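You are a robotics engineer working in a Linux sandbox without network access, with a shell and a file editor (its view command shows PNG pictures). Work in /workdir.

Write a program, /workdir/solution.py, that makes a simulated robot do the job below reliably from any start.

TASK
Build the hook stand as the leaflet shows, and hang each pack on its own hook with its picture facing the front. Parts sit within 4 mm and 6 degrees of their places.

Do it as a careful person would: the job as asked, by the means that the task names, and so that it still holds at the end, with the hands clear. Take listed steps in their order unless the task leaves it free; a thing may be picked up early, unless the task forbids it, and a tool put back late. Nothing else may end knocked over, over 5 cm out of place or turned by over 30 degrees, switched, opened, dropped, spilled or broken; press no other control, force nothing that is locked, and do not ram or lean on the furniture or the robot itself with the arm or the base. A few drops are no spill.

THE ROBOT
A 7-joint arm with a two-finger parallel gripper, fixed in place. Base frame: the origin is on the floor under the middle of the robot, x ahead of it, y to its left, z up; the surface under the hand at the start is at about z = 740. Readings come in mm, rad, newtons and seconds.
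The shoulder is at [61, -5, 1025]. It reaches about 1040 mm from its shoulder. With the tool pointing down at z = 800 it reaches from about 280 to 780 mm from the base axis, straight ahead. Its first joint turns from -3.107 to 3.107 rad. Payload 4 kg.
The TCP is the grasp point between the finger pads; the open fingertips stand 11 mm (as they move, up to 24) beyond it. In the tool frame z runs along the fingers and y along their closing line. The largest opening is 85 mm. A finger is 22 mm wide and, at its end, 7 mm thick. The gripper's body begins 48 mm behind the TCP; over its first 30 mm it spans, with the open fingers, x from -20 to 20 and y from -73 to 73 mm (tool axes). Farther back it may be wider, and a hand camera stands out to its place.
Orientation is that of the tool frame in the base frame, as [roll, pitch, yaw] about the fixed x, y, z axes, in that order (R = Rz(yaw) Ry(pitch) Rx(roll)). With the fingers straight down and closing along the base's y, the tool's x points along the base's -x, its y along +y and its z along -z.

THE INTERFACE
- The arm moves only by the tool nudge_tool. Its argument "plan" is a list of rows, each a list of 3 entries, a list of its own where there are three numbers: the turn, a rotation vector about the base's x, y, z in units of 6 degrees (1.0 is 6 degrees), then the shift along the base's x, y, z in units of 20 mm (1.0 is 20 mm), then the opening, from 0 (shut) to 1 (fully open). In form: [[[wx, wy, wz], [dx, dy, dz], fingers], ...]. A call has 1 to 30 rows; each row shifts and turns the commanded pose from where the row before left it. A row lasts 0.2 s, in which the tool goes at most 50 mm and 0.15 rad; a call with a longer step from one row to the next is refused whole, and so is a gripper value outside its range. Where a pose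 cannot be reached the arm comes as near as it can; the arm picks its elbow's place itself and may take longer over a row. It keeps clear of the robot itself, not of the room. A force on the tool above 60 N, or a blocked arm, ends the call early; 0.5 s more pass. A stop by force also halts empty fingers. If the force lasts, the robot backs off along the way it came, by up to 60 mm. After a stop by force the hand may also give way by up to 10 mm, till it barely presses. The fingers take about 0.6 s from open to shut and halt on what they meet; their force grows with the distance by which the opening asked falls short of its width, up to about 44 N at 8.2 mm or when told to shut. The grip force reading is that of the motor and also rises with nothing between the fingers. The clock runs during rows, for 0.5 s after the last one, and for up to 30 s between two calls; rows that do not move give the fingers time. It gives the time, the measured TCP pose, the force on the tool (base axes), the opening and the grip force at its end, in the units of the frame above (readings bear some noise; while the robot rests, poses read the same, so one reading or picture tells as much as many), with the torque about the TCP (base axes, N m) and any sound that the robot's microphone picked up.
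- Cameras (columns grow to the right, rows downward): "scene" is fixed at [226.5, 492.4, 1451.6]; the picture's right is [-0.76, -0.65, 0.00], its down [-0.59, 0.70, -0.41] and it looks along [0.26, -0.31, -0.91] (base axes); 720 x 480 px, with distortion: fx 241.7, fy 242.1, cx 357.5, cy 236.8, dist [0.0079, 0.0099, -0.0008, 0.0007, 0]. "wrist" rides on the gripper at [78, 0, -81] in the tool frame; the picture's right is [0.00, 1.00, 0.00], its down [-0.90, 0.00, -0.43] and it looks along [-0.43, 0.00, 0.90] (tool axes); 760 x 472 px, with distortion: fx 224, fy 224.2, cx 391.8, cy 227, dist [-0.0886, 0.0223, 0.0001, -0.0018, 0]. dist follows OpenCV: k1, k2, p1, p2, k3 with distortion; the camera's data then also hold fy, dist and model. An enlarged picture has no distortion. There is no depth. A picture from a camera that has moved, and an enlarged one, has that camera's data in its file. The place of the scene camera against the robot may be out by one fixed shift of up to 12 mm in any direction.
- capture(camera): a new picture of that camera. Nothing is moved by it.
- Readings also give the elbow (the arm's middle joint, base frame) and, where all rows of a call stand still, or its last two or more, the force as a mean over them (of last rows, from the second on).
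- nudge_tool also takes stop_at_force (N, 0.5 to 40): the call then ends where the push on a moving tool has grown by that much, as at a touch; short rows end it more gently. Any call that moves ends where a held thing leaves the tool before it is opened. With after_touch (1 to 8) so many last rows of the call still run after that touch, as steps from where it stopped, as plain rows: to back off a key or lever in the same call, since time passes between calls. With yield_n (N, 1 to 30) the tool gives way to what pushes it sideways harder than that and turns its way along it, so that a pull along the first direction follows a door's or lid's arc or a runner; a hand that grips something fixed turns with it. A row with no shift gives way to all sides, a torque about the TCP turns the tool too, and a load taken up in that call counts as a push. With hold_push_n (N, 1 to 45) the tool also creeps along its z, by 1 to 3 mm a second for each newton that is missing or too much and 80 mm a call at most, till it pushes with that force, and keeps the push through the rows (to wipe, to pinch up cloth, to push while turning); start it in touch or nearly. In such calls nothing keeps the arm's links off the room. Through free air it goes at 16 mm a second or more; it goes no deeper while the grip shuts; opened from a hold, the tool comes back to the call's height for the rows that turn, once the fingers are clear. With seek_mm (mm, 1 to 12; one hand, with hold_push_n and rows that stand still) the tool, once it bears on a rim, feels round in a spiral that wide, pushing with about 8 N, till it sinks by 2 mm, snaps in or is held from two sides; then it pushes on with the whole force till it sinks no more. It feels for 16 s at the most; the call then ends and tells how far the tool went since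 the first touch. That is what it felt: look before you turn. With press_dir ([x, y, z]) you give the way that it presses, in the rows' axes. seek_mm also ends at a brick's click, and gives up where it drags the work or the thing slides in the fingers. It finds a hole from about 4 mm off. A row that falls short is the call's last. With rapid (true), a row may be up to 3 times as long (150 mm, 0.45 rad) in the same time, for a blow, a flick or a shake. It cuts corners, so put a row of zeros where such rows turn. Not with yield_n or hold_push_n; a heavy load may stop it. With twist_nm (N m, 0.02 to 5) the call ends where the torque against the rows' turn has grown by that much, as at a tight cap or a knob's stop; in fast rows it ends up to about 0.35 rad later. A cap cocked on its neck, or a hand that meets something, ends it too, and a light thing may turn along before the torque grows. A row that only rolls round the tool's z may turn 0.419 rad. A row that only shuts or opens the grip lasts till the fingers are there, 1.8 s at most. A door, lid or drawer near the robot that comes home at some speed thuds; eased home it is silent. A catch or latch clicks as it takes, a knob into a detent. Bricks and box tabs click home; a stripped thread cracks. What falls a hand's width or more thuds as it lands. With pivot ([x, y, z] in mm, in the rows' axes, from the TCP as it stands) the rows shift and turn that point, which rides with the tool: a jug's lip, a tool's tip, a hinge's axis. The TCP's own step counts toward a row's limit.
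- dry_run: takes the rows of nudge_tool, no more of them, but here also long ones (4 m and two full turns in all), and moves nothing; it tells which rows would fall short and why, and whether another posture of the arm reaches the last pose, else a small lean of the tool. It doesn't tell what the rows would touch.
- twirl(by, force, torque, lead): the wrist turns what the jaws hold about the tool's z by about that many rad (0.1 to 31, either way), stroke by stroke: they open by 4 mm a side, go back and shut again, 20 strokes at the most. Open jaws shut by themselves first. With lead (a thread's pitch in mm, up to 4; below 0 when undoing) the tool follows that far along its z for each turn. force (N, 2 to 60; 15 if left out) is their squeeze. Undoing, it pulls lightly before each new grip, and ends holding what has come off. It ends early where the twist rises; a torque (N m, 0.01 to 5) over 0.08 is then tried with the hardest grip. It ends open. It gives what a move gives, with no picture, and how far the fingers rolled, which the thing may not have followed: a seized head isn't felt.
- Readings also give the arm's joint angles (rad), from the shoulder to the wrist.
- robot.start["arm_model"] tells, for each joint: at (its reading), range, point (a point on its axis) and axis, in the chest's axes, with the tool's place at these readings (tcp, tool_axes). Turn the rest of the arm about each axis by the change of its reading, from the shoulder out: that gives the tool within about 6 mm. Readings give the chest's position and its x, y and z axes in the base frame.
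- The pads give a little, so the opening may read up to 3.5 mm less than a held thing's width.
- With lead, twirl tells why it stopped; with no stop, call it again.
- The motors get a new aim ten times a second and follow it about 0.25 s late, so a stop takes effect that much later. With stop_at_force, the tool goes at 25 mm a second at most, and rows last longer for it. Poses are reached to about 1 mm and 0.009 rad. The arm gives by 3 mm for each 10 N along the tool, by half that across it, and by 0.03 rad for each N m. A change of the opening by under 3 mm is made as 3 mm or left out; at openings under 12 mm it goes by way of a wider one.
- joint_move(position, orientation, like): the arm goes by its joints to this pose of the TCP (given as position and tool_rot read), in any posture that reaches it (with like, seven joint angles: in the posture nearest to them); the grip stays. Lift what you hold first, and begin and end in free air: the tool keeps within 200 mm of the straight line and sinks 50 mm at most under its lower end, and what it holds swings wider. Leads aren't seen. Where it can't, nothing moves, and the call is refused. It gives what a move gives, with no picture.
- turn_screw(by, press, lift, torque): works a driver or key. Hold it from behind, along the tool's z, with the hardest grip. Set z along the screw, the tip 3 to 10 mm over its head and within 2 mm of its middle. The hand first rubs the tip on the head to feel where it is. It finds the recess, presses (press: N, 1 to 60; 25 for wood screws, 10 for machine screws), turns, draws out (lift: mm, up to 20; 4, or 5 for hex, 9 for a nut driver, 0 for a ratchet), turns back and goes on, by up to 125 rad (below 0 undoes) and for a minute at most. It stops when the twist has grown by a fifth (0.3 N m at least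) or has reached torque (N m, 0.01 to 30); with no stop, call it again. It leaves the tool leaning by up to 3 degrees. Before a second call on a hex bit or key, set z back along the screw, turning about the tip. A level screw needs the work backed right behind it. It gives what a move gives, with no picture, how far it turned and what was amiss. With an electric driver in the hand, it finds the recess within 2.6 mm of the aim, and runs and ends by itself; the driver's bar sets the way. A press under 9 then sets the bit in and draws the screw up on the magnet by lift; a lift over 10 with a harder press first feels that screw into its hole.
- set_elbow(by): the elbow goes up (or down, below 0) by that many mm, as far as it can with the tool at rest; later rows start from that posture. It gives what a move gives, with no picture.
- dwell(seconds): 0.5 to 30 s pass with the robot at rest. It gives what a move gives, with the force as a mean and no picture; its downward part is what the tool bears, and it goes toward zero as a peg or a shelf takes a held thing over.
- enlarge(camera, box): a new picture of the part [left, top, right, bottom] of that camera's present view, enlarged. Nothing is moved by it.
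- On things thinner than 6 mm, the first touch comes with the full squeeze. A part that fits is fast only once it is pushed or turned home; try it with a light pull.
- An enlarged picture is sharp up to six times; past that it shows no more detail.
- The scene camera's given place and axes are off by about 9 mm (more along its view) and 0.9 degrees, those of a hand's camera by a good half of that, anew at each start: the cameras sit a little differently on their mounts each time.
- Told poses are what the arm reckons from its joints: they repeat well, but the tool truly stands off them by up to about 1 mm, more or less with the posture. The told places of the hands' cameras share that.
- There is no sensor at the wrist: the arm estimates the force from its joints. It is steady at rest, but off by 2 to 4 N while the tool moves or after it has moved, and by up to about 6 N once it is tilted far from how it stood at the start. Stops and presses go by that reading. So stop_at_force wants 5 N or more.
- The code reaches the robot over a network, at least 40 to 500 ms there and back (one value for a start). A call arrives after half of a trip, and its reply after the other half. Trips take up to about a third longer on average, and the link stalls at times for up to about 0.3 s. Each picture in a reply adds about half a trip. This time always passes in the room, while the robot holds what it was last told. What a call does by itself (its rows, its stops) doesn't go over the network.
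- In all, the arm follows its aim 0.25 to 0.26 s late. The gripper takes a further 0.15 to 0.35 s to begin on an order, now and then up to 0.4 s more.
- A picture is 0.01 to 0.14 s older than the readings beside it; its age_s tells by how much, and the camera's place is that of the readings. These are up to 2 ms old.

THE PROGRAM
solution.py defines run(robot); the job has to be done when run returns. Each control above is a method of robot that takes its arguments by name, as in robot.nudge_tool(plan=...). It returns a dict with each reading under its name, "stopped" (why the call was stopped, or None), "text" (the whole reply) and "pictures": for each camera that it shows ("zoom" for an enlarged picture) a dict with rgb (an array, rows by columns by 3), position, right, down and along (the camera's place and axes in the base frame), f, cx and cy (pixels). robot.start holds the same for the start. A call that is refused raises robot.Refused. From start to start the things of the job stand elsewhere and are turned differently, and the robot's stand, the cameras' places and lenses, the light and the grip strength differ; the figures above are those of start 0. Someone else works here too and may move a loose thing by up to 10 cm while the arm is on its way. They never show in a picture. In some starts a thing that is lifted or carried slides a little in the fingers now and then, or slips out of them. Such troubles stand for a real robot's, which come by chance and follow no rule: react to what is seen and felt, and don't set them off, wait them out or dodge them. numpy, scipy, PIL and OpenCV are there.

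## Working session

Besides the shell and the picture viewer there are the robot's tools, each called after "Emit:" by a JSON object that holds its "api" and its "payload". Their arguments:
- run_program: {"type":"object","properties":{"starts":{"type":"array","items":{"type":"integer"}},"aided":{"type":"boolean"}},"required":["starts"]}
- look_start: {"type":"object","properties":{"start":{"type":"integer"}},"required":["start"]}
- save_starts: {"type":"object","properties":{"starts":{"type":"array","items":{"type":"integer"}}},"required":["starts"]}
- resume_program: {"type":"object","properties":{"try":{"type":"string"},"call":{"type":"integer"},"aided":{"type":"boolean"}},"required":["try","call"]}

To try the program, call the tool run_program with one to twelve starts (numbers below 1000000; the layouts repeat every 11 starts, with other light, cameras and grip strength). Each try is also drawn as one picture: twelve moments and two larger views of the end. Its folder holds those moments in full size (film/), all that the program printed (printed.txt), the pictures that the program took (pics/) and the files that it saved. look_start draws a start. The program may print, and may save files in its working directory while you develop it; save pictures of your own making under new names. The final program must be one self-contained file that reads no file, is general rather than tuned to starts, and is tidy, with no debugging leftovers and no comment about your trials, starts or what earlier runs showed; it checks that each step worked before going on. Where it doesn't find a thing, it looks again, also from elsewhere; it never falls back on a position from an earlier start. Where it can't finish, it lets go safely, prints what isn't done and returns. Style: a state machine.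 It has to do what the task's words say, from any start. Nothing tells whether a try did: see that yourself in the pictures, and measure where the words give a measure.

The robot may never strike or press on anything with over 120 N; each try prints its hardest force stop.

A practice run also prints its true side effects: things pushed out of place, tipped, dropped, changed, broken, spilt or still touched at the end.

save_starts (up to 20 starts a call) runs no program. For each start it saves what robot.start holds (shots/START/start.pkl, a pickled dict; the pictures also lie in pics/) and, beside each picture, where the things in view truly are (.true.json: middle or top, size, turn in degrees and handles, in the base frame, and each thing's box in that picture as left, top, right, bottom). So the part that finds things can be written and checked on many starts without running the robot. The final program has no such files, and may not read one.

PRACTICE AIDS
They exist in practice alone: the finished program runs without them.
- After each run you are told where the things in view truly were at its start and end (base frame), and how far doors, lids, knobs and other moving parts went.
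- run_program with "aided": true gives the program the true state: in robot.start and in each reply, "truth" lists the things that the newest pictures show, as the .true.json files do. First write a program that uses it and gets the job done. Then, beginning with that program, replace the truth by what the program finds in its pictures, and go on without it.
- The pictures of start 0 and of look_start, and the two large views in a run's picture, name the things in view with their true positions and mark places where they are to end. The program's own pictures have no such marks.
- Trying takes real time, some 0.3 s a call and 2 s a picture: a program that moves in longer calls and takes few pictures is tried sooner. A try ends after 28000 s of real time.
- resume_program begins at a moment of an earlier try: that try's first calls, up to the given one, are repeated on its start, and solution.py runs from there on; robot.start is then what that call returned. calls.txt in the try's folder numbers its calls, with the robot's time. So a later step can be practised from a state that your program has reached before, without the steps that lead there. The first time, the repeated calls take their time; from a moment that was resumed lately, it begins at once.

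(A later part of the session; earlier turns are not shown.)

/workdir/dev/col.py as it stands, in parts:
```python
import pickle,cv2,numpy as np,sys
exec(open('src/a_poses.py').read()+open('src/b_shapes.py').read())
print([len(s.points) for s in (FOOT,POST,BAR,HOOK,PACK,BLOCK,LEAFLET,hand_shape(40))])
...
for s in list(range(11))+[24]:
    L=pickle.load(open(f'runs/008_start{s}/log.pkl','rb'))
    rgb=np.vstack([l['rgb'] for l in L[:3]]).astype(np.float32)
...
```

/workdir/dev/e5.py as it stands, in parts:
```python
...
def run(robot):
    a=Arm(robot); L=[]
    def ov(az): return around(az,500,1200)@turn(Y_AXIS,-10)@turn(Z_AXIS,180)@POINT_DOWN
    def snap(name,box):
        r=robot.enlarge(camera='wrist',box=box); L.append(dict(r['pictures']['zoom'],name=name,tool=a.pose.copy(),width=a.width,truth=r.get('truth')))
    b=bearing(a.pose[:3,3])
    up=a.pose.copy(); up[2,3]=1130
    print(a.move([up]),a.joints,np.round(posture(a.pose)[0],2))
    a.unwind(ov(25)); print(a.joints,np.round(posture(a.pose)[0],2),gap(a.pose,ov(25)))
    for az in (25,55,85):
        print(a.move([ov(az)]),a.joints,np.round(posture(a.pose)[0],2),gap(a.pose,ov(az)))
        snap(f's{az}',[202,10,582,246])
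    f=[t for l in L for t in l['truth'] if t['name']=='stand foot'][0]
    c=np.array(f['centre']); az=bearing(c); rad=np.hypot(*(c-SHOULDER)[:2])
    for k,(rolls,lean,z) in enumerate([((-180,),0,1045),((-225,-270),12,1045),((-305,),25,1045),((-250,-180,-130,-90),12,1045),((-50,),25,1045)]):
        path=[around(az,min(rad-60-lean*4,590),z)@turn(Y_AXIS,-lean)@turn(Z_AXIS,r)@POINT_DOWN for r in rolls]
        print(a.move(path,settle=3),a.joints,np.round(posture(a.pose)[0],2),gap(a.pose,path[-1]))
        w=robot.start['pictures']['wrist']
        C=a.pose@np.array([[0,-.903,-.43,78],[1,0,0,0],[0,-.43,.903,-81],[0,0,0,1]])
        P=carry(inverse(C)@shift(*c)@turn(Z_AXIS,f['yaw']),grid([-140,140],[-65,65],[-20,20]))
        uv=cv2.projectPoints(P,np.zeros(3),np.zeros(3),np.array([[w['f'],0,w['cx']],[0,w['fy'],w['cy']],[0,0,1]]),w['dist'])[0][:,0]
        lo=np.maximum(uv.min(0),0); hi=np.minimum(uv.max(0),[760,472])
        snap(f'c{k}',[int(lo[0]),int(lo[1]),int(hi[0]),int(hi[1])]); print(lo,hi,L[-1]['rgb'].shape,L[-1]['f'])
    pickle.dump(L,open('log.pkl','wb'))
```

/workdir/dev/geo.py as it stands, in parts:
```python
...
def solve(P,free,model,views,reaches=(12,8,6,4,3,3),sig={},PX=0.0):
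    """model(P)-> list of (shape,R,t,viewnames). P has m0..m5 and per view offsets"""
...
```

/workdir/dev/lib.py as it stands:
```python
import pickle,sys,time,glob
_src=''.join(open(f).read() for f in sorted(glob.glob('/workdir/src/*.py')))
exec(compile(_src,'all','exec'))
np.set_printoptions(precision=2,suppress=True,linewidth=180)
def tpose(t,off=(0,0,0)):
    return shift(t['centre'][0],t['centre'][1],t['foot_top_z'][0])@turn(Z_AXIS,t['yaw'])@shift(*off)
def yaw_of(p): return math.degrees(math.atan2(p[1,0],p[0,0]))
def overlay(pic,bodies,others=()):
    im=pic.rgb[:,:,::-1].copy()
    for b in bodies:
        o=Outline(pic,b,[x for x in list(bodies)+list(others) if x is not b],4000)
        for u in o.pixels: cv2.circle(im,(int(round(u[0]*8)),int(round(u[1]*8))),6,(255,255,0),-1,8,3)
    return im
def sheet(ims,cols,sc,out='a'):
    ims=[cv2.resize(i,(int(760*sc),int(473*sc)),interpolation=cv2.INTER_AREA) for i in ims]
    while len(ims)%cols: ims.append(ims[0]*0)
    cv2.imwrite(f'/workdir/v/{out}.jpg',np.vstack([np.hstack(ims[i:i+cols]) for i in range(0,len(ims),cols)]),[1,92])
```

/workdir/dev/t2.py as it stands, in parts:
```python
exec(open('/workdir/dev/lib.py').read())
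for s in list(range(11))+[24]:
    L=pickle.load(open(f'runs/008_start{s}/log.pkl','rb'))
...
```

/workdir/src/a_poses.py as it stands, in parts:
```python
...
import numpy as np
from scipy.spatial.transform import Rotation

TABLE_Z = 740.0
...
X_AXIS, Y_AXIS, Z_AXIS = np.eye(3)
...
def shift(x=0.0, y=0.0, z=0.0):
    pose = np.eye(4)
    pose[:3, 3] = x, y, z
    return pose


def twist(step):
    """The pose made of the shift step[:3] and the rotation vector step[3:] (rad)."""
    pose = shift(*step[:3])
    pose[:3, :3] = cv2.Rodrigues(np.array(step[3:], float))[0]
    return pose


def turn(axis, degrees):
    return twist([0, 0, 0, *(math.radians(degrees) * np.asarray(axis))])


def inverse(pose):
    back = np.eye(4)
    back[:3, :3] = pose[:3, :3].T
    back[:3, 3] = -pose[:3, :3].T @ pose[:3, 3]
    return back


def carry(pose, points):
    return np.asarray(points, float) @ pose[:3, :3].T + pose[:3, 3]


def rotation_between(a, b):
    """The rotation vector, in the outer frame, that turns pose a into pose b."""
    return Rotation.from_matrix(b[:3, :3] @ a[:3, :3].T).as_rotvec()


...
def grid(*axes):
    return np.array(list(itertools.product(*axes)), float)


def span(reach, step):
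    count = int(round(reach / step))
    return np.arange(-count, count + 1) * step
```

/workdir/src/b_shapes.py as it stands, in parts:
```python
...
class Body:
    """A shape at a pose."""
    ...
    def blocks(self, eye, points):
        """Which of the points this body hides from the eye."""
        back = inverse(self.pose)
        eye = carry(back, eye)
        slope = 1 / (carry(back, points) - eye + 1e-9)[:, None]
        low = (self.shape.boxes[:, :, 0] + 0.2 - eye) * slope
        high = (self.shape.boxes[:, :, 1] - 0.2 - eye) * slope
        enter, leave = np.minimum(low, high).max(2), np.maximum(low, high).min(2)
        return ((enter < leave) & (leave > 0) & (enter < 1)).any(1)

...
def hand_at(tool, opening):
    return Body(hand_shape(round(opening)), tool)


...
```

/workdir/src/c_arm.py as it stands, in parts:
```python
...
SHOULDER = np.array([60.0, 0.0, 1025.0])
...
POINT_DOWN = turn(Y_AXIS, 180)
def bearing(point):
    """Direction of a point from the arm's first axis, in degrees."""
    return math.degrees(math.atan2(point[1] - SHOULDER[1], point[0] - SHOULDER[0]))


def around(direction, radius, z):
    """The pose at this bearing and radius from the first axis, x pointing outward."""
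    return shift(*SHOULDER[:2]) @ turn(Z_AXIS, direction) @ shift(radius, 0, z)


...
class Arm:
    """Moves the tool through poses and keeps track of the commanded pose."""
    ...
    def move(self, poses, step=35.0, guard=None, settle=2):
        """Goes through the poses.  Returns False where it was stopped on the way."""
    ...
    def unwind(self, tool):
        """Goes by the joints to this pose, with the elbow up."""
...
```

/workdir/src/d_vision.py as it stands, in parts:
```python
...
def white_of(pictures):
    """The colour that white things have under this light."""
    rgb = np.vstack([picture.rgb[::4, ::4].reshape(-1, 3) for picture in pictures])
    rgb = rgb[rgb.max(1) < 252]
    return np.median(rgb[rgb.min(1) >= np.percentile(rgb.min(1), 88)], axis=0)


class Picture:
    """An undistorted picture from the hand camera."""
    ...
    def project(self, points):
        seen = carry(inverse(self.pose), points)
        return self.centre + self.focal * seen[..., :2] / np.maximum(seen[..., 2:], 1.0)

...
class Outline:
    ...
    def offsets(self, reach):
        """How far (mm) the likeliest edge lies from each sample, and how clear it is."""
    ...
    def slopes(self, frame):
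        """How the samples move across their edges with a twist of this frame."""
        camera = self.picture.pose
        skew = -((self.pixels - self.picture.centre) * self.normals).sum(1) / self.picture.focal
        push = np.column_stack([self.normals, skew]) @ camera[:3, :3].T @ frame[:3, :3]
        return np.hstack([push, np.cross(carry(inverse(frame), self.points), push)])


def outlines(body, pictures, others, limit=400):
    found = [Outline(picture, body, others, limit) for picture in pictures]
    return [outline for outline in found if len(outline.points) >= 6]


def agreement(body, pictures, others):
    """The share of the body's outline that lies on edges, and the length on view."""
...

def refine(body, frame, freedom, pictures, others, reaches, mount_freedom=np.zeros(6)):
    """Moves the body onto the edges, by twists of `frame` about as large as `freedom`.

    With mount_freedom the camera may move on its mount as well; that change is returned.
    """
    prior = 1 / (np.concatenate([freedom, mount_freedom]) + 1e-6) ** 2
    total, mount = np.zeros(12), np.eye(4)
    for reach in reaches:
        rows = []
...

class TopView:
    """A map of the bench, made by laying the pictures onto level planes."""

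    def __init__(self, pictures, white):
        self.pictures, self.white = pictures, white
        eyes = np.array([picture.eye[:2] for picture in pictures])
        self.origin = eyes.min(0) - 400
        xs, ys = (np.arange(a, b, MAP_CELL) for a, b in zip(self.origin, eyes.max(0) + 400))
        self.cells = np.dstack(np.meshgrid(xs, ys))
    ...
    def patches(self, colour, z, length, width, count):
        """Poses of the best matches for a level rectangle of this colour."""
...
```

```bash
cd /workdir; python3 - <<'E'
s=open('src/b_shapes.py').read()
s=s.replace('''        """Which of the points this body hides from the eye."""
        back = inverse(self.pose)
        eye = carry(back, eye)
        slope = 1 / (carry(back, points) - eye + 1e-9)[:, None]
''','''        """Which of the points this body hides; the camera's own housing hides nothing."""
        back = inverse(self.pose)
        near = 40 / np.linalg.norm(points - eye, axis=1, keepdims=True)
        eye = carry(back, eye)
        slope = 1 / (carry(back, points) - eye + 1e-9)[:, None]
''').replace("(leave > 0) & (enter < 1)","(leave > near) & (enter < 1)")
open('src/b_shapes.py','w').write(s)
E
python3 dev/t2.py 2>&1 | sed 's/np.float64//g'
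```

```text
0 [(0.48), (0.94), (0.41), (0.54)] [(0.99), (0.61), (0.97), (0.96), (0.79)] err [-1.41  0.37  2.51] 0.5 mount [-5.61  7.36 -7.55] [-0.11  0.66  0.01] [0.79 0.85 0.87 0.99 0.96 0.77 0.98 0.78] 2.2
1 [(0.36), (0.98), (0.08), (0.12)] [(0.66), (0.98), (0.98), (0.98), (0.96)] err [-0.36  0.27  1.62] 0.9 mount [ 2.67 -1.25 -3.64] [-0.2   0.38 -0.54] [0.39 0.83 0.45 0.99 0.99 0.98 0.98 0.81] 2.0
2 [(0.46), (0.96), (0.29), (0.35)] [(0.98), (0.98), (0.97), (0.97), (0.96)] err [ 0.34 -1.48  1.39] 0.6 mount [-1.27 -5.55 -1.53] [-0.26 -0.41 -0.09] [0.64 0.85 0.91 0.99 0.98 0.88 0.98 0.92] 2.3
3 [(0.96), (0.41), (0.26), (0.28)] [(0.98), (0.94), (0.91), (0.94), (0.87)] err [0.2  0.7  1.24] -0.1 mount [-0.25  0.67 -3.05] [-0.12  0.21  0.03] [0.94 0.9  0.95 0.98 0.98 0.95 0.94 0.78] 2.0
4 [(0.48), (0.96), (0.32), (0.13)] [(0.91), (0.76), (0.74), (0.65), (0.68)] err [0.26 0.72 1.91] -1.1 mount [-0.8  -1.92  3.71] [-0.02  0.05  0.59] [0.52 0.96 0.37 0.98 0.93 0.92 0.99 0.95] 2.1
5 [(0.44), (0.71), (0.19), (0.25)] [(0.57), (0.63), (0.97), (0.98), (0.89)] err [-0.46  0.6   0.85] -0.1 mount [ 0.58 -2.26 -0.21] [-0.01  0.78  0.56] [0.62 0.86 0.83 0.96 0.99 0.95 0.99 0.86] 2.2
6 [(0.39), (0.96), (0.11), (0.06)] [(0.93), (0.64), (0.97), (0.96), (0.86)] err [-1.06 -0.28  1.37] 0.5 mount [-4.   -1.37 -5.98] [-0.32  0.3  -1.01] [0.6  0.93 0.39 0.94 0.98 0.81 0.95 0.85] 2.2
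7 [(0.82), (0.42), (0.39), (0.27)] [(0.44), (0.96), (0.91), (0.96), (0.88)] err [-0.8   0.58  0.59] -0.1 mount [ -0.32  -6.23 -13.46] [-0.22 -0.27  0.21] [0.45 0.79 0.67 0.84 0.97 0.76 0.97 0.72] 2.1
8 [(0.73), (0.44), (0.09), (0.08)] [(0.68), (0.66), (0.9), (0.92), (0.86)] err [0.62 1.52 3.56] 0.1 mount [-4.21  2.19  2.87] [0.16 0.12 0.5 ] [0.66 0.82 0.66 0.98 0.96 0.9  0.96 0.7 ] 2.0
9 [(0.41), (0.67), (0.1), (0.08)] [(0.99), (0.64), (0.97), (0.96), (0.79)] err [-2.23 -1.25  1.37] -0.1 mount [-0.48 -6.65  5.82] [ 0.06 -0.17  0.37] [0.83 0.97 0.9  0.98 0.99 0.91 0.97 0.75] 2.0
10 [(0.46), (0.71), (0.38), (0.45)] [(0.69), (0.98), (0.97), (0.97), (0.8)] err [ 4.59  4.71 -8.03] 1.0 mount [-1.94 -3.53  2.69] [-0.46  0.01 -0.31] [0.65 0.56 0.52 0.68 0.59 0.77 0.53 0.75] 2.0
24 [(0.28), (0.72), (0.38), (0.49)] [(0.6), (0.98), (0.97), (0.98), (0.94)] err [ 1.51 -1.34  1.69] 0.0 mount [ 6.93  8.17 -8.97] [-0.21 -0.98 -0.14] [0.46 0.95 0.31 0.98 0.98 0.98 0.98 0.77] 2.0
```

```bash
cd /workdir; cat >> dev/t2.py <<'E'
    if s in (1,10):
        ims+=[overlay(p,[foot]) for p in P[3:]]+[overlay(P[3],[each[0]])]
sheet(ims,3,0.85)
E
sed -i 's/^for s in list(range(11))+\[24\]:/ims=[]\nfor s in (1,10):/' dev/t2.py; python3 dev/t2.py >/dev/null
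```

```text
(no output)
```

View /workdir/v/a.jpg

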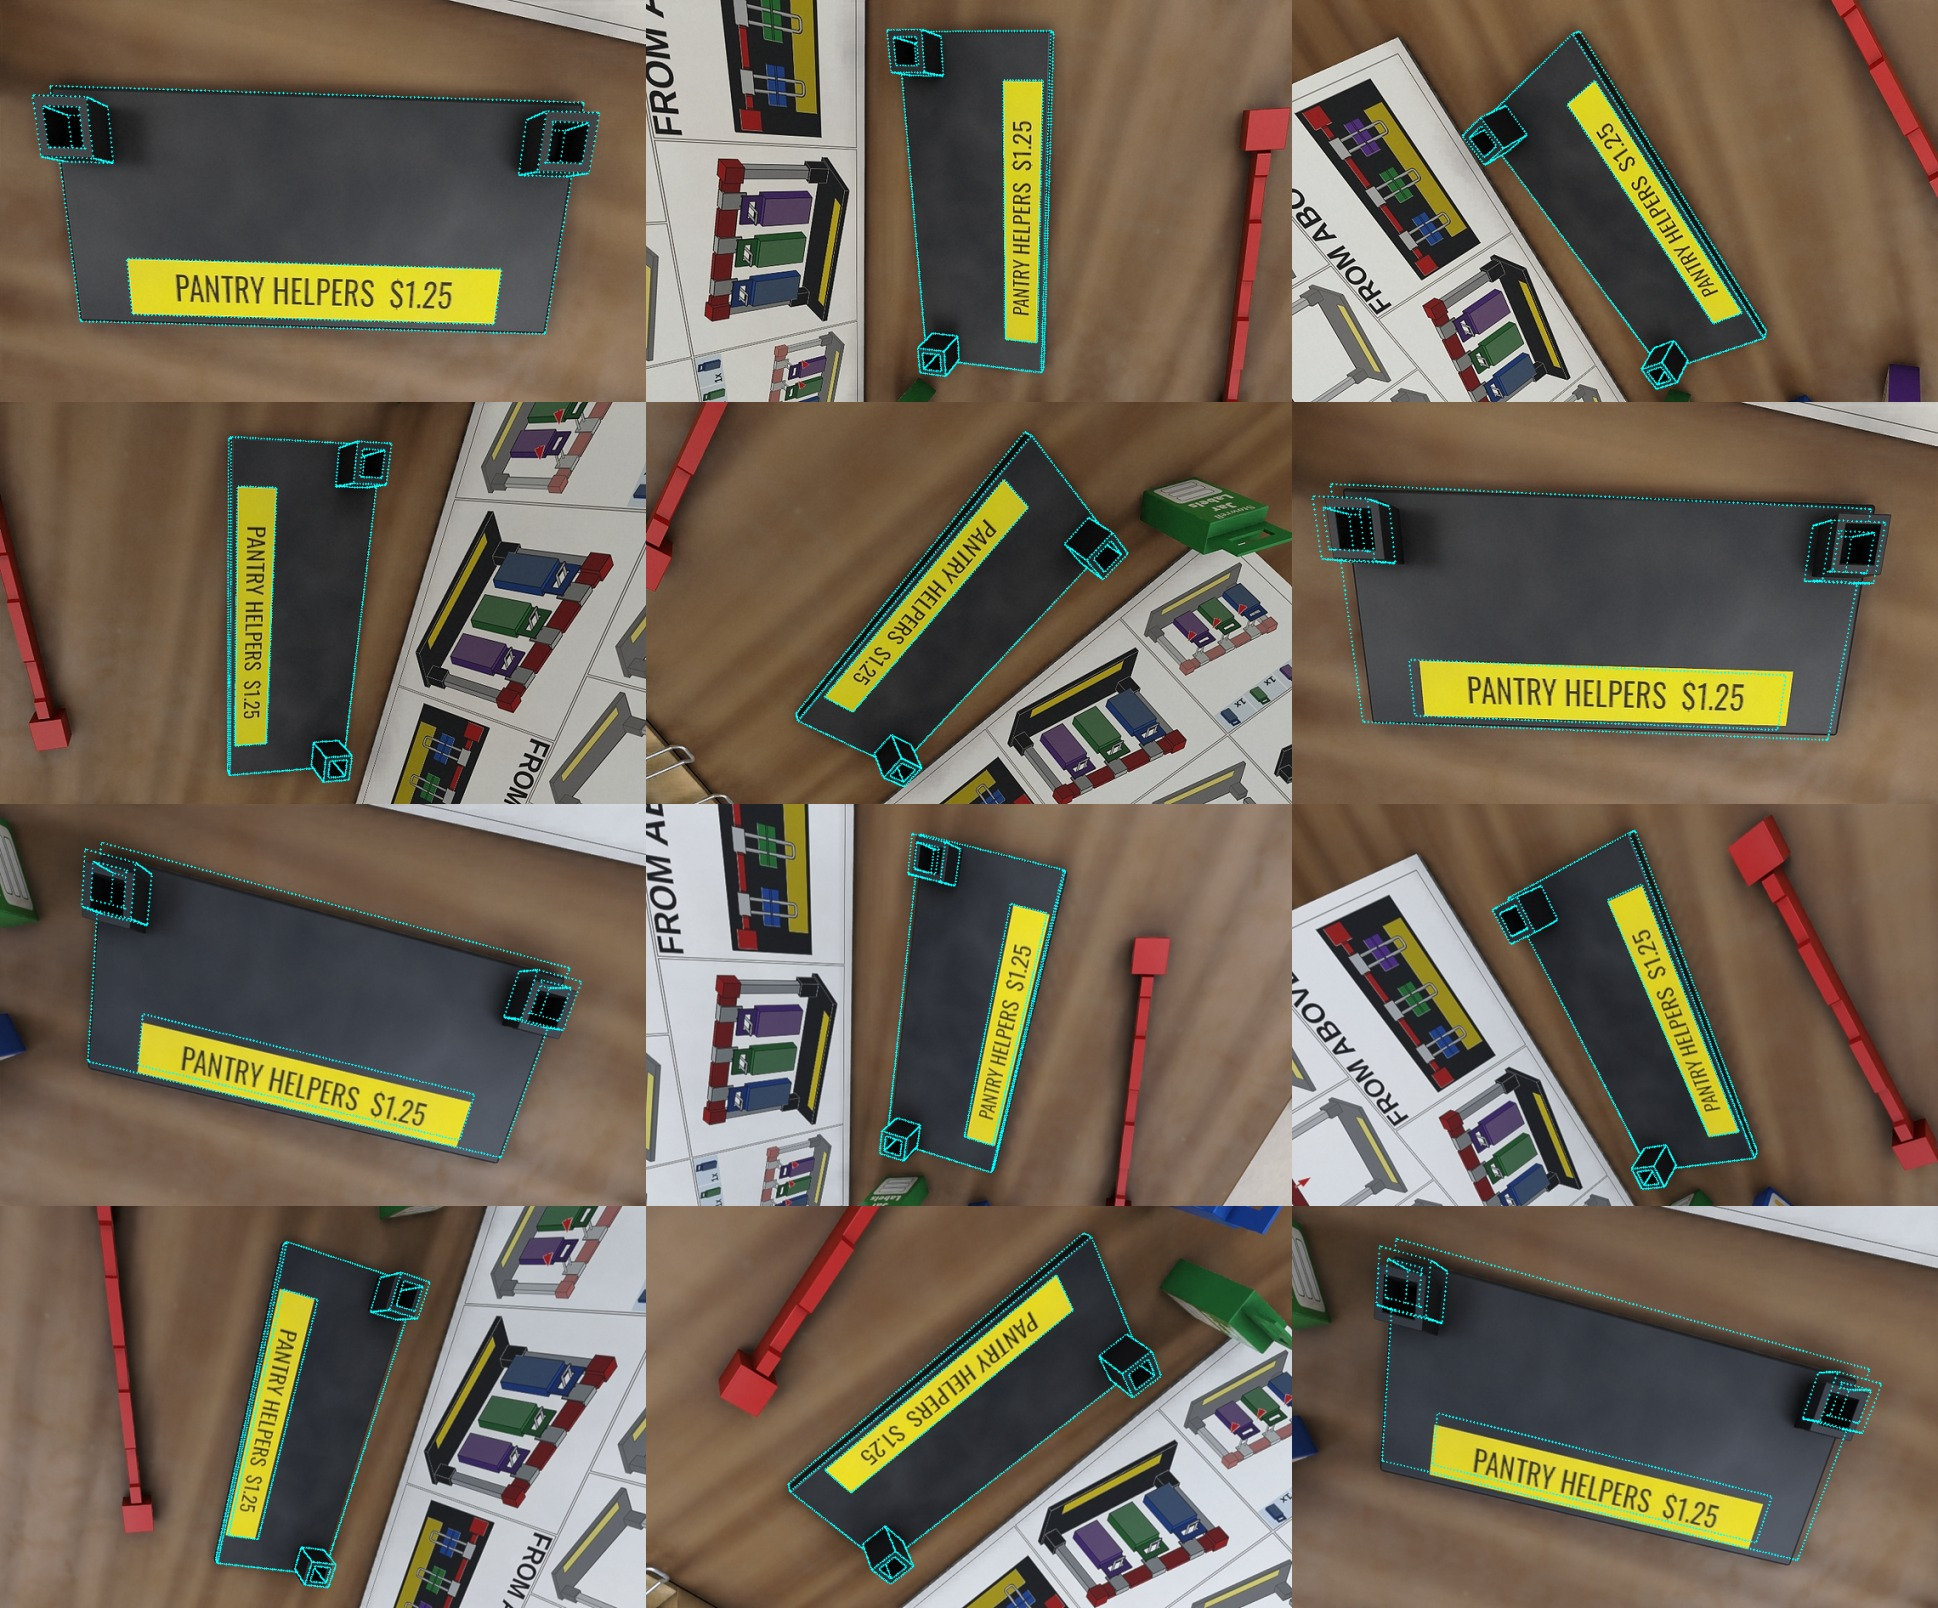

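```bash
cd /workdir; python3 - <<'E'
s=open('src/d_vision.py').read()
a=s.index('def refine('); b=s.index('class TopView')
s=s[:a]+'''def refine(body, frame, freedom, pictures, others, reaches):
    """Draws the body onto the edges by twists of `frame` about as large as `freedom`."""
    prior, total = 1 / (freedom + 1e-6) ** 2, np.zeros(6)
    for reach in reaches:
        rows = [np.zeros((0, 9))]
        for outline in outlines(body, pictures, others):
            offset, clarity = outline.offsets(reach)
            noise = np.hypot(0.15, 0.5 * outline.grain)
            rows.append(np.column_stack([
                outline.slopes(frame), offset, np.maximum(reach / 3, 2 * noise),
                clarity * outline.weights / (20 * noise ** 2)]))
        rows = np.vstack(rows)
        slopes, (offset, scale, trust), step = rows[:, :6], rows[:, 6:].T, np.zeros(6)
        for softness in (3, 2, 1.5, 1, 1, 1):
            weight = trust / (1 + ((offset - slopes @ step) / (softness * scale)) ** 2) ** 2
            step = np.linalg.solve((slopes.T * weight) @ slopes + np.diag(prior),
                                   (slopes.T * weight) @ offset - prior * total)
        total += step
        body.pose = frame @ twist(step) @ inverse(frame) @ body.pose


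def locate(body, frame, freedom, pictures, others):
    """Searches round the body's pose for its outline.  Returns the body as found, rated.

    `freedom` gives the shifts (mm) along and the turns (degrees) about the axes of `frame`.
    The search runs from coarse to fine and keeps several guesses on the way.
    """
    def motions(twists):
        moves = np.tile(np.eye(4), (len(twists), 1, 1))
        moves[:, :3, :3] = Rotation.from_rotvec(twists[:, 3:]).as_matrix()
        moves[:, :3, 3] = twists[:, :3]
        return frame @ moves @ inverse(frame)

    freedom = np.array([*freedom[:3], *np.radians(freedom[3:])])
    lever = np.linalg.norm(carry(body.pose, body.shape.points) - frame[:3, 3], axis=1).max()
    scales = np.array([1, 1, 1, *[1.5 / lever] * 3])
    step = 0.8
    while np.prod([len(span(f, step * s)) for f, s in zip(freedom, scales)]) > 2500:
        step *= 1.15
    twists = grid(*[span(f, step * s) for f, s in zip(freedom, scales)])
    views = outlines(body, pictures, others, 160)
    while True:
        moves = motions(twists)
        support = sum((view.support(moves, step) for view in views), np.zeros(len(twists)))
        support *= 1 - 0.03 * ((twists / (freedom + 1e-6)) ** 2).sum(1)
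        if step <= 1.2:
            break
        step /= 2
        nearby = grid(*[[-step * s, 0, step * s] if f > step * s else [0]
                        for f, s in zip(freedom, scales)])
        best = twists[np.argsort(-support)[:max(4, 1500 // len(nearby))]]
        twists = np.unique((best[:, None] + nearby).reshape(-1, 6).round(6), axis=0)
    found = Body(body.shape, moves[support.argmax()] @ body.pose)
    refine(found, frame, freedom, pictures, others, (2.0, 1.2, 0.7, 0.5))
    found.rating, found.on_view = agreement(found, pictures, others)
    return found


def solve_mount(pictures, sightings):
    """How the camera sits on its mount, from sightings of one thing that lies flat.

    Returns the correction of the camera's pose and the worst misfit in mm.
    """
    first = sightings[0].pose
    level = shift(*first[:2, 3], TABLE_Z) @ turn(Z_AXIS, heading(first))
    corners = sightings[0].shape.corners

    def misfit(x):
        common = carry(level @ twist([x[6], x[7], 0, 0, 0, x[8]]), corners)
        errors = []
        for picture, sighting in zip(pictures, sightings):
            seen = carry(inverse(picture.pose) @ sighting.pose, corners)
            told = carry(inverse(picture.pose @ twist(x[:6])), common)
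            errors.append(told[:, :2] * seen[:, 2:] / told[:, 2:] - seen[:, :2])
        return np.concatenate([np.ravel(errors), x[:3] / 20, x[3:6] * 10])

    solution = least_squares(misfit, np.zeros(9), loss="soft_l1", x_scale="jac")
    return twist(solution.x[:6]), np.abs(solution.fun[:-6]).max()


'''+s[b:]
open('src/d_vision.py','w').write(s)
s=open('src/a_poses.py').read()
s=s.replace("from scipy.spatial","from scipy.optimize import least_squares\nfrom scipy.spatial")
s=s.replace('''def rotation_between''','''def heading(pose):
    """Direction of a pose's x axis seen from above, in degrees."""
    return math.degrees(math.atan2(pose[1, 0], pose[0, 0]))


def rotation_between''',1)
open('src/a_poses.py','w').write(s)
E
cat > dev/t2.py <<'E'
exec(open('/workdir/dev/lib.py').read())
for s in list(range(11))+[24]:
    L=pickle.load(open(f'runs/008_start{s}/log.pkl','rb'))
    T={t['name']:t for l in L for t in l['truth']}
    P=[Picture(l,hand_at(l['tool'],l['width']),np.eye(4)) for l in L]
    t0=time.time()
    white=white_of(P[:3]); tv=TopView(P[:3],white)
    c=[]
    for p in tv.patches('yellow',750,201,29,2):
        for a in (0,180):
            b=Body(FOOT,p@turn(Z_AXIS,a)@shift(0,36,-10))
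            pic=min(P[:3],key=lambda q:np.linalg.norm(q.project(b.middle)-q.size/2))
            c.append(locate(b,shift(*b.middle),(15,15,15,1,1,4),[pic],[]))
    foot=max(c,key=lambda b:b.rating)
    r=np.array([b.rating for b in c])
    foot=Body(FOOT,shift(*foot.pose[:2,3],740)@turn(Z_AXIS,yaw_of(foot.pose)))
    each=[locate(foot,shift(*foot.middle),(25,25,18,1.5,1.5,3),[p],[]) for p in P[3:]]
    m,mis=solve_mount(P[3:],each)
    for p in P: p.pose=p.pose@m
    tp=tpose(T['stand foot'])
    each2=[locate(foot,shift(*foot.middle),(20,20,2,0,0,3),[p],[]) for p in P[1:2]+P[3:]]
    print(s,r,np.array([e.rating for e in each]),'mis %.2f'%mis,'mount',m[:3,3],np.degrees(rotation_between(np.eye(4),m)),round(time.time()-t0,1))
    print('    ',np.array([[*(e.pose[:3,3]-tp[:3,3]),yaw_of(e.pose)-yaw_of(tp)] for e in each2]).round(1).tolist())
    pickle.dump(m,open(f'runs/008_start{s}/mount.pkl','wb'))
E
python3 dev/t2.py 2>&1
```

```text
0 [0.48 0.93 0.39 0.48] [0.99 0.97 0.97 0.96 0.81] mis 1.63 mount [-3.88  6.36 -5.47] [-0.07  0.49 -0.28] 3.6
     [[-0.0, -0.3, 4.3, 0.6], [-1.6, 0.8, 0.6, 0.7], [-1.0, 0.6, 0.1, 0.7], [-0.8, 1.2, -0.1, 0.7], [-1.5, 1.4, -0.5, 0.6], [-0.8, 1.4, -0.4, 0.7]]
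1 [0.36 0.98 0.08 0.14] [0.99 0.98 0.98 0.98 0.96] mis 1.62 mount [ 3.09 -1.13 -2.01] [-0.07  0.29 -0.44] 3.3
     [[-0.9, 0.1, 2.2, 0.8], [-0.2, 0.2, 0.3, 0.8], [0.1, 0.7, -0.1, 0.8], [0.1, 0.3, -0.0, 0.6], [-0.4, 0.8, -0.2, 0.7], [-0.1, 0.9, -0.1, 0.8]]
2 [0.38 0.96 0.25 0.38] [0.99 0.98 0.97 0.97 0.96] mis 1.81 mount [-1.82 -5.06 -0.13] [-0.09 -0.32 -0.15] 3.3
     [[0.3, -1.6, 3.1, 0.7], [0.2, -1.4, 0.4, 0.7], [0.7, -1.2, -0.1, 0.7], [0.9, -1.0, -0.4, 0.7], [0.6, -0.3, -1.6, 0.7], [0.3, -1.0, -0.3, 0.7]]
3 [0.97 0.44 0.25 0.29] [0.98 0.93 0.81 0.93 0.9 ] mis 1.73 mount [-0.66 -0.57 -1.93] [-0.21  0.17  0.26] 3.1
     [[-0.4, -0.0, 2.4, -0.3], [0.3, 0.7, -0.0, -0.3], [0.8, 1.3, -0.5, -0.4], [0.2, 0.3, 0.2, -0.5], [-0.2, 1.1, 0.1, -0.4], [0.5, 1.0, 0.1, -0.5]]
4 [0.48 0.96 0.25 0.12] [0.99 0.9  0.96 0.98 0.95] mis 1.11 mount [-0.94 -2.99  5.47] [-0.02  0.07  0.59] 3.1
     [[0.9, 1.1, 2.9, -1.1], [0.7, 1.1, 0.7, -1.1], [0.8, 0.7, -0.0, -1.3], [0.7, 1.9, -0.8, -1.0], [-0.0, 1.1, 0.3, -1.1], [0.9, 1.4, -0.1, -1.2]]
5 [0.45 0.66 0.19 0.39] [0.96 0.99 0.97 0.98 0.86] mis 1.02 mount [ 0.93 -1.35  0.74] [0.17 0.74 0.48] 3.2
     [[-0.6, -0.1, 1.4, 0.0], [-0.7, 0.8, 0.3, -0.1], [-0.3, 0.2, 0.6, 0.1], [0.0, 2.0, -1.5, 0.1], [-0.4, 1.2, -0.1, -0.0], [-0.3, 0.7, -0.2, -0.1]]
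6 [0.39 0.67 0.13 0.05] [0.99 0.99 0.97 0.96 0.86] mis 1.79 mount [-3.38 -2.75 -4.02] [-0.39  0.1  -0.59] 3.1
     [[-0.9, -0.7, 4.0, -0.0], [-1.1, 0.0, 0.3, 0.0], [-1.0, -0.5, 0.3, 0.1], [0.2, 0.9, -1.4, 0.1], [-0.8, 0.3, -0.2, 0.0], [-0.6, 0.2, -0.3, 0.1]]
7 [0.82 0.4  0.37 0.32] [0.88 0.95 0.77 0.97 0.88] mis 1.83 mount [ -0.68  -6.24 -13.08] [-0.18 -0.29  0.44] 3.1
     [[-1.2, 0.1, 1.4, -0.4], [-0.6, 0.6, 0.5, -0.3], [-0.5, 1.0, -0.2, -0.3], [-0.4, 0.7, -0.0, -0.4], [-1.3, 0.7, 0.6, -0.4], [-0.7, 0.5, -0.2, -0.3]]
8 [0.9  0.44 0.08 0.07] [0.98 0.96 0.9  0.93 0.71] mis 2.10 mount [-4.51 -0.76  5.7 ] [-0.    0.3   0.04] 3.1
     [[1.0, 0.7, 2.4, 0.6], [0.4, 2.0, -0.2, 0.6], [0.6, 2.1, 0.7, 0.6], [1.4, 2.4, 0.3, 0.6], [0.3, 3.0, -0.5, 0.6], [1.1, 3.1, -0.1, 0.5]]
9 [0.41 0.98 0.11 0.07] [0.99 1.   0.97 0.96 0.76] mis 1.69 mount [-0.7  -7.18  7.08] [ 0.09 -0.11  0.22] 3.2
     [[-2.5, -2.1, 1.6, 0.1], [-2.5, -1.0, 0.3, 0.1], [-2.3, -1.3, 0.4, 0.1], [-0.2, 1.0, -4.8, 0.1], [-2.1, -0.7, -0.3, 0.0], [-2.1, -0.6, -0.4, 0.1]]
10 [0.46 0.91 0.41 0.46] [0.97 0.99 0.97 0.97 0.81] mis 1.49 mount [-1.87 -0.25 -5.31] [-0.5  -0.09  0.14] 3.1
     [[2.6, 1.1, 2.6, 0.5], [2.1, 1.1, 0.2, 0.5], [2.7, 1.0, 0.1, 0.5], [2.8, 1.4, -0.4, 0.5], [2.3, 1.4, -0.0, 0.5], [2.6, 1.5, -0.2, 0.6]]
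24 [0.38 0.7  0.38 0.47] [0.98 0.98 0.97 0.98 0.94] mis 1.59 mount [ 7.03  8.07 -7.27] [-0.09 -0.98 -0.19] 3.3
     [[4.4, 2.6, 0.5, -0.0], [1.5, -1.2, 0.1, 0.1], [2.0, -1.1, -0.1, 0.1], [2.1, -1.0, -0.3, 0.1], [1.7, -1.0, -0.0, 0.1], [1.6, -0.6, 0.1, 0.1]]
```

```bash
cd /workdir; cat > dev/t3.py <<'E'
exec(open('/workdir/dev/lib.py').read())
def mk(g):
    def tone(self,blur):
        if blur not in self._tones:
            self._tones[blur]=cv2.GaussianBlur((self.rgb/np.float32(128))**g*(5.6/g),(0,0),blur)
        return self._tones[blur]
    return tone
D={}
for g in (0.5,1.0,2.0):
  Picture.tone=mk(g); out=[]
  for s in list(range(11))+[24]:
    L=pickle.load(open(f'runs/008_start{s}/log.pkl','rb'))
    T={t['name']:t for l in L for t in l['truth']}
    m=pickle.load(open(f'runs/008_start{s}/mount.pkl','rb'))
    P=[Picture(l,hand_at(l['tool'],l['width']),m) for l in L]
    foot=Body(FOOT,tpose(T['stand foot']))
    e=[locate(foot,shift(*foot.middle),(4,4,5,0.3,0.3,1.5),[p],[]) for p in (P[1],P[3],P[4],P[6])]
    out.append([x.pose[2,3]-740 for x in e])
  out=np.array(out); print(g,out.mean(0),out.std(0)); print((out[:,0]-out[:,1]))
E
python3 dev/t3.py 2>&1
```

```text
0.5 [ 3.05  0.29 -0.15 -0.08] [0.99 0.24 0.34 0.24]
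[4.71 2.08 3.03 2.48 2.51 1.55 4.08 1.27 3.77 1.79 2.98 2.77]
1.0 [ 2.75  0.28 -0.1  -0.05] [1.19 0.24 0.35 0.25]
[4.59 2.05 2.88 2.68 2.56 1.39 4.08 1.11 3.25 1.68 2.89 0.51]
2.0 [ 2.51  0.26  0.01 -0.53] [1.49 0.24 0.41 0.8 ]
[ 3.82  2.05  3.    2.7   2.58  1.66  4.16  1.42  3.05  0.05  3.32 -0.84]
```

```bash
cd /workdir; cat > dev/e6.py <<'E'
import pickle
def run(robot):
    a=Arm(robot); L=[]
    def ov(az): return around(az,440,1270)@turn(Y_AXIS,-10)@turn(Z_AXIS,180)@POINT_DOWN
    def snap(name,box):
        r=robot.enlarge(camera='wrist',box=box); L.append(dict(r['pictures']['zoom'],name=name,tool=a.pose.copy(),width=a.width,truth=r.get('truth')))
    up=a.pose.copy(); up[2,3]=1130
    a.move([up]); a.unwind(ov(25))
    for az in (28,57,84):
        a.move([ov(az)],settle=3)
        snap(f's{az}',[202,10,582,246])
    f=[t for l in L for t in l['truth'] if t['name']=='stand foot'][0]
    c=np.array(f['centre']); az=bearing(c); rad=np.hypot(*(c-SHOULDER)[:2])
    for k,z in enumerate([1200,1120,1040,960,880]):
        a.move([around(az,min(rad-70,540),z)@turn(Z_AXIS,180)@POINT_DOWN],settle=3)
        w=robot.start['pictures']['wrist']
        C=a.pose@np.array([[0,-.903,-.43,78],[1,0,0,0],[0,-.43,.903,-81],[0,0,0,1]])
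        P=carry(inverse(C)@shift(*c)@turn(Z_AXIS,f['yaw']),grid([-140,140],[-65,65],[-20,20]))
        uv=cv2.projectPoints(P,np.zeros(3),np.zeros(3),np.array([[w['f'],0,w['cx']],[0,w['fy'],w['cy']],[0,0,1]]),w['dist'])[0][:,0]
        lo=np.maximum(uv.min(0),0); hi=np.minimum(uv.max(0),[760,472])
        snap(f'h{z}',[int(lo[0]),int(lo[1]),int(hi[0]),int(hi[1])])
        snap(f'w{z}',[202,10,582,246])
    pickle.dump(L,open('log.pkl','wb'))
E
cat src/a_poses.py src/c_arm.py dev/e6.py > solution.py; cat runs/008_start0/pics/005_zoom.json runs/008_start0/pics/013_zoom.json
```

```text
{"position": [569.4, 238.0, 1293.6], "right": [0.4174, -0.9087, 0.0014], "down": [-0.8757, -0.4018, 0.2679], "along": [-0.2429, -0.1131, -0.9635], "f": 408.4, "cx": 376.5, "cy": 435.5, "age_s": 0.04}{"position": [276.1, 494.1, 1126.4], "right": [0.9156, -0.4023, 0.0008], "down": [-0.3633, -0.8261, 0.4308], "along": [-0.1727, -0.3947, -0.9024], "f": 653.1, "cx": 374.2, "cy": 542.6, "age_s": 0.043}
```

Emit:
{"api": "run_program", "payload": {"starts": [0,6], "aided": true}}

```text
start 0: the program ran to its end; ended at 34 s after 23 calls; force stops 0; side effects: none; picture: runs/009_start0/film.png
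truly, at the start (base frame, mm): stand foot middle [270.0, 477.0, 761.0], turned -41.0 degrees; square post middle [457.0, 374.0, 823.0], turned -27.0 degrees; square post middle [435.0, 331.0, 823.0], turned -27.0 degrees; crossbar middle [169.0, 376.0, 752.0], turned -66.0 degrees; loop hook middle [399.0, 291.0, 771.0], turned -117.0 degrees; bag clip pack middle [57.0, 543.0, 792.0], turned -35.0 degrees; loop hook middle [373.0, 239.0, 771.0], turned -117.0 degrees; jar label pack middle [194.0, 655.0, 792.0], turned -50.0 degrees; loop hook middle [347.0, 188.0, 771.0], turned -117.0 degrees; drying sachet pack middle [68.0, 605.0, 792.0], turned -51.0 degrees; hook block middle [406.0, 274.0, 762.0], turned -117.0 degrees; sale flash middle [599.0, 146.0, 783.0], turned -45.0 degrees; top rail middle [567.0, 58.0, 751.0], turned -45.0 degrees; sign frame middle [680.0, 171.0, 799.0], turned -45.0 degrees; fitting block middle [652.0, 143.0, 749.0], turned -45.0 degrees; sign stem middle [670.0, 76.0, 781.0], turned 135.0 degrees
truly, at the end (base frame, mm): stand foot middle [270.0, 477.0, 761.0], turned -41.0 degrees; square post middle [457.0, 374.0, 823.0], turned -27.0 degrees; square post middle [435.0, 331.0, 823.0], turned -27.0 degrees; crossbar middle [169.0, 376.0, 752.0], turned -66.0 degrees; loop hook middle [399.0, 291.0, 771.0], turned -117.0 degrees; bag clip pack middle [57.0, 543.0, 792.0], turned -35.0 degrees; loop hook middle [373.0, 239.0, 771.0], turned -117.0 degrees; jar label pack middle [194.0, 655.0, 792.0], turned -50.0 degrees; drying sachet pack middle [68.0, 605.0, 792.0], turned -51.0 degrees; hook block middle [406.0, 274.0, 762.0], turned -117.0 degrees; leaflet middle [471.0, 610.0, 873.0], turned -41.0 degrees

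start 6: the program ran to its end; ended at 31 s after 23 calls; force stops 0; side effects: none; picture: runs/009_start6/film.png
truly, at the start (base frame, mm): stand foot middle [434.0, 487.0, 761.0], turned -58.0 degrees; square post middle [633.0, 326.0, 823.0], turned -59.0 degrees; square post middle [592.0, 301.0, 823.0], turned -59.0 degrees; crossbar middle [197.0, 435.0, 752.0], turned -30.0 degrees; loop hook middle [540.0, 286.0, 771.0], turned -149.0 degrees; bag clip pack middle [238.0, 580.0, 792.0], turned 52.0 degrees; loop hook middle [491.0, 256.0, 771.0], turned -149.0 degrees; jar label pack middle [316.0, 626.0, 792.0], turned -90.0 degrees; loop hook middle [441.0, 226.0, 771.0], turned -149.0 degrees; drying sachet pack middle [189.0, 640.0, 792.0], turned -32.0 degrees; snack box middle [40.0, 684.0, 750.0], turned 48.0 degrees; yellow mailer right inner wall middle [-136.0, 650.0, 741.0], turned to 0.0 degrees (shut 90.0, open 0.0)
truly, at the end (base frame, mm): stand foot middle [434.0, 487.0, 761.0], turned -58.0 degrees; square post middle [633.0, 326.0, 823.0], turned -59.0 degrees; square post middle [592.0, 301.0, 823.0], turned -59.0 degrees; crossbar middle [197.0, 435.0, 752.0], turned -30.0 degrees; loop hook middle [540.0, 286.0, 771.0], turned -149.0 degrees; bag clip pack middle [238.0, 580.0, 792.0], turned 52.0 degrees; loop hook middle [491.0, 256.0, 771.0], turned -149.0 degrees; jar label pack middle [316.0, 626.0, 792.0], turned -90.0 degrees; loop hook middle [441.0, 226.0, 771.0], turned -149.0 degrees; drying sachet pack middle [189.0, 640.0, 792.0], turned -32.0 degrees; hook block middle [537.0, 267.0, 762.0], turned -149.0 degrees; leaflet middle [518.0, 714.0, 873.0], turned -41.0 degrees
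truly, parts that move: yellow mailer right inner wall turns from 90 (shut) to 0 (open) degrees: 0 at the start, 0 to 0 on the way, 0 at the end
```

```bash
cd /workdir; cat > dev/t3.py <<'E'
exec(open('/workdir/dev/lib.py').read())
for s in (0,6):
    L=pickle.load(open(f'runs/009_start{s}/log.pkl','rb'))
    T={t['name']:t for l in L for t in l['truth']}
    m=pickle.load(open(f'runs/008_start{s}/mount.pkl','rb'))
    P=[Picture(l,hand_at(l['tool'],l['width']),m) for l in L]
    foot=Body(FOOT,tpose(T['stand foot']))
    for l,p in zip(L,P):
        e=locate(foot,shift(*foot.middle),(4,4,6,0.5,0.5,1.5),[p],[])
        d=inverse(foot.pose)@e.pose
        print(s,l['name'],l['f'],d[:3,3],np.degrees(rotation_between(np.eye(4),d)),round(e.rating,2),round(e.on_view),p.eye-foot.middle)
E
python3 dev/t3.py 2>&1
```

```text
0 s28 408.4 [ 0.21 -2.66  4.1 ] [ 0.1  -0.61  0.62] 0.93 1150 [ 227.38 -239.91  609.58]
0 s57 408.4 [-0.16 -1.11  5.08] [-0.03 -0.25  0.64] 0.96 1126 [ 57.11 -57.58 610.18]
0 s84 408.4 [-2.7  -0.61  6.4 ] [0.03 0.35 0.63] 0.95 1499 [-162.15   18.75  609.96]
0 h1200 928.6 [-1.34 -0.63  0.62] [-0.18 -0.13  0.65] 0.99 1121 [ -2.31   6.77 527.88]
0 w1200 408.4 [-1.62 -0.38  2.85] [-0.08  0.01  0.66] 0.96 1121 [ -2.31   6.77 527.88]
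0 h1120 777.1 [-1.52 -0.26  0.49] [-0.17 -0.15  0.67] 0.99 1122 [ -2.11   6.27 448.18]
0 w1120 408.4 [-1.62 -0.16  1.94] [-0.22 -0.08  0.67] 0.98 1122 [ -2.11   6.27 448.08]
0 h1040 627.3 [-1.79 -0.23  0.25] [-0.26 -0.16  0.66] 0.99 1136 [ -2.     6.37 368.08]
0 w1040 408.4 [-1.88 -0.16  0.96] [-0.26 -0.13  0.66] 0.98 1136 [ -2.     6.37 368.08]
0 h960 477.5 [-2.    0.06  0.44] [-0.3  -0.18  0.64] 0.98 1159 [ -2.01   7.07 288.18]
0 w960 408.4 [-1.99  0.14  0.52] [-0.32 -0.17  0.64] 0.98 1159 [ -1.91   7.07 288.08]
0 h880 384.8 [-2.25 -0.03  0.16] [-0.39 -0.19  0.65] 1.0 1178 [ -1.5    6.07 207.88]
0 w880 408.4 [-2.29 -0.04  0.13] [-0.34 -0.2   0.65] 1.0 1146 [ -1.5    6.07 207.88]
6 s28 408.4 [ 1.38 -2.44  2.12] [ 0.04 -0.76 -0.08] 0.96 1435 [  70.01 -248.09  606.06]
6 s57 408.4 [ 0.12 -0.97  2.96] [ 0.26 -0.07  0.02] 0.94 1208 [-103.13  -61.85  606.04]
6 s84 408.4 [ 1.16  2.51 -1.63] [ 0.09 -0.23  0.01] 0.86 1349 [-325.19   15.44  605.74]
6 h1200 836.8 [ 0.11 -0.95  0.54] [-0.1  -0.2   0.01] 0.98 1128 [-12.67   6.96 525.41]
6 w1200 408.4 [-0.09 -0.86  3.34] [ 0.05 -0.05 -0.02] 0.97 1128 [-12.67   6.86 525.51]
6 h1120 728.5 [-0.49 -1.02  0.4 ] [-0.1  -0.22  0.02] 0.99 1146 [  1.41   6.89 443.46]
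6 w1120 408.4 [-0.78 -0.88  1.75] [-0.08 -0.23  0.02] 0.97 1146 [  1.41   6.89 443.46]
6 h1040 583.3 [-0.72 -0.92  0.13] [-0.13 -0.25  0.03] 0.98 1150 [  1.51   6.69 362.86]
6 w1040 408.4 [-0.86 -0.84  0.91] [-0.12 -0.24  0.03] 0.98 1150 [  1.51   6.69 362.96]
6 h960 443.5 [-1.01 -1.02  0.32] [-0.15 -0.28  0.03] 0.98 1176 [  1.01   6.09 283.66]
6 w960 408.4 [-1.14 -0.96  0.38] [-0.21 -0.29  0.03] 0.98 1176 [  1.01   6.19 283.66]
6 h880 383.3 [-1.29 -0.9   0.01] [-0.21 -0.34 -0.01] 0.99 1132 [  1.31   6.39 203.56]
6 w880 408.4 [-1.31 -0.79 -0.03] [-0.18 -0.32 -0.  ] 0.99 1088 [  1.31   6.49 203.66]
```

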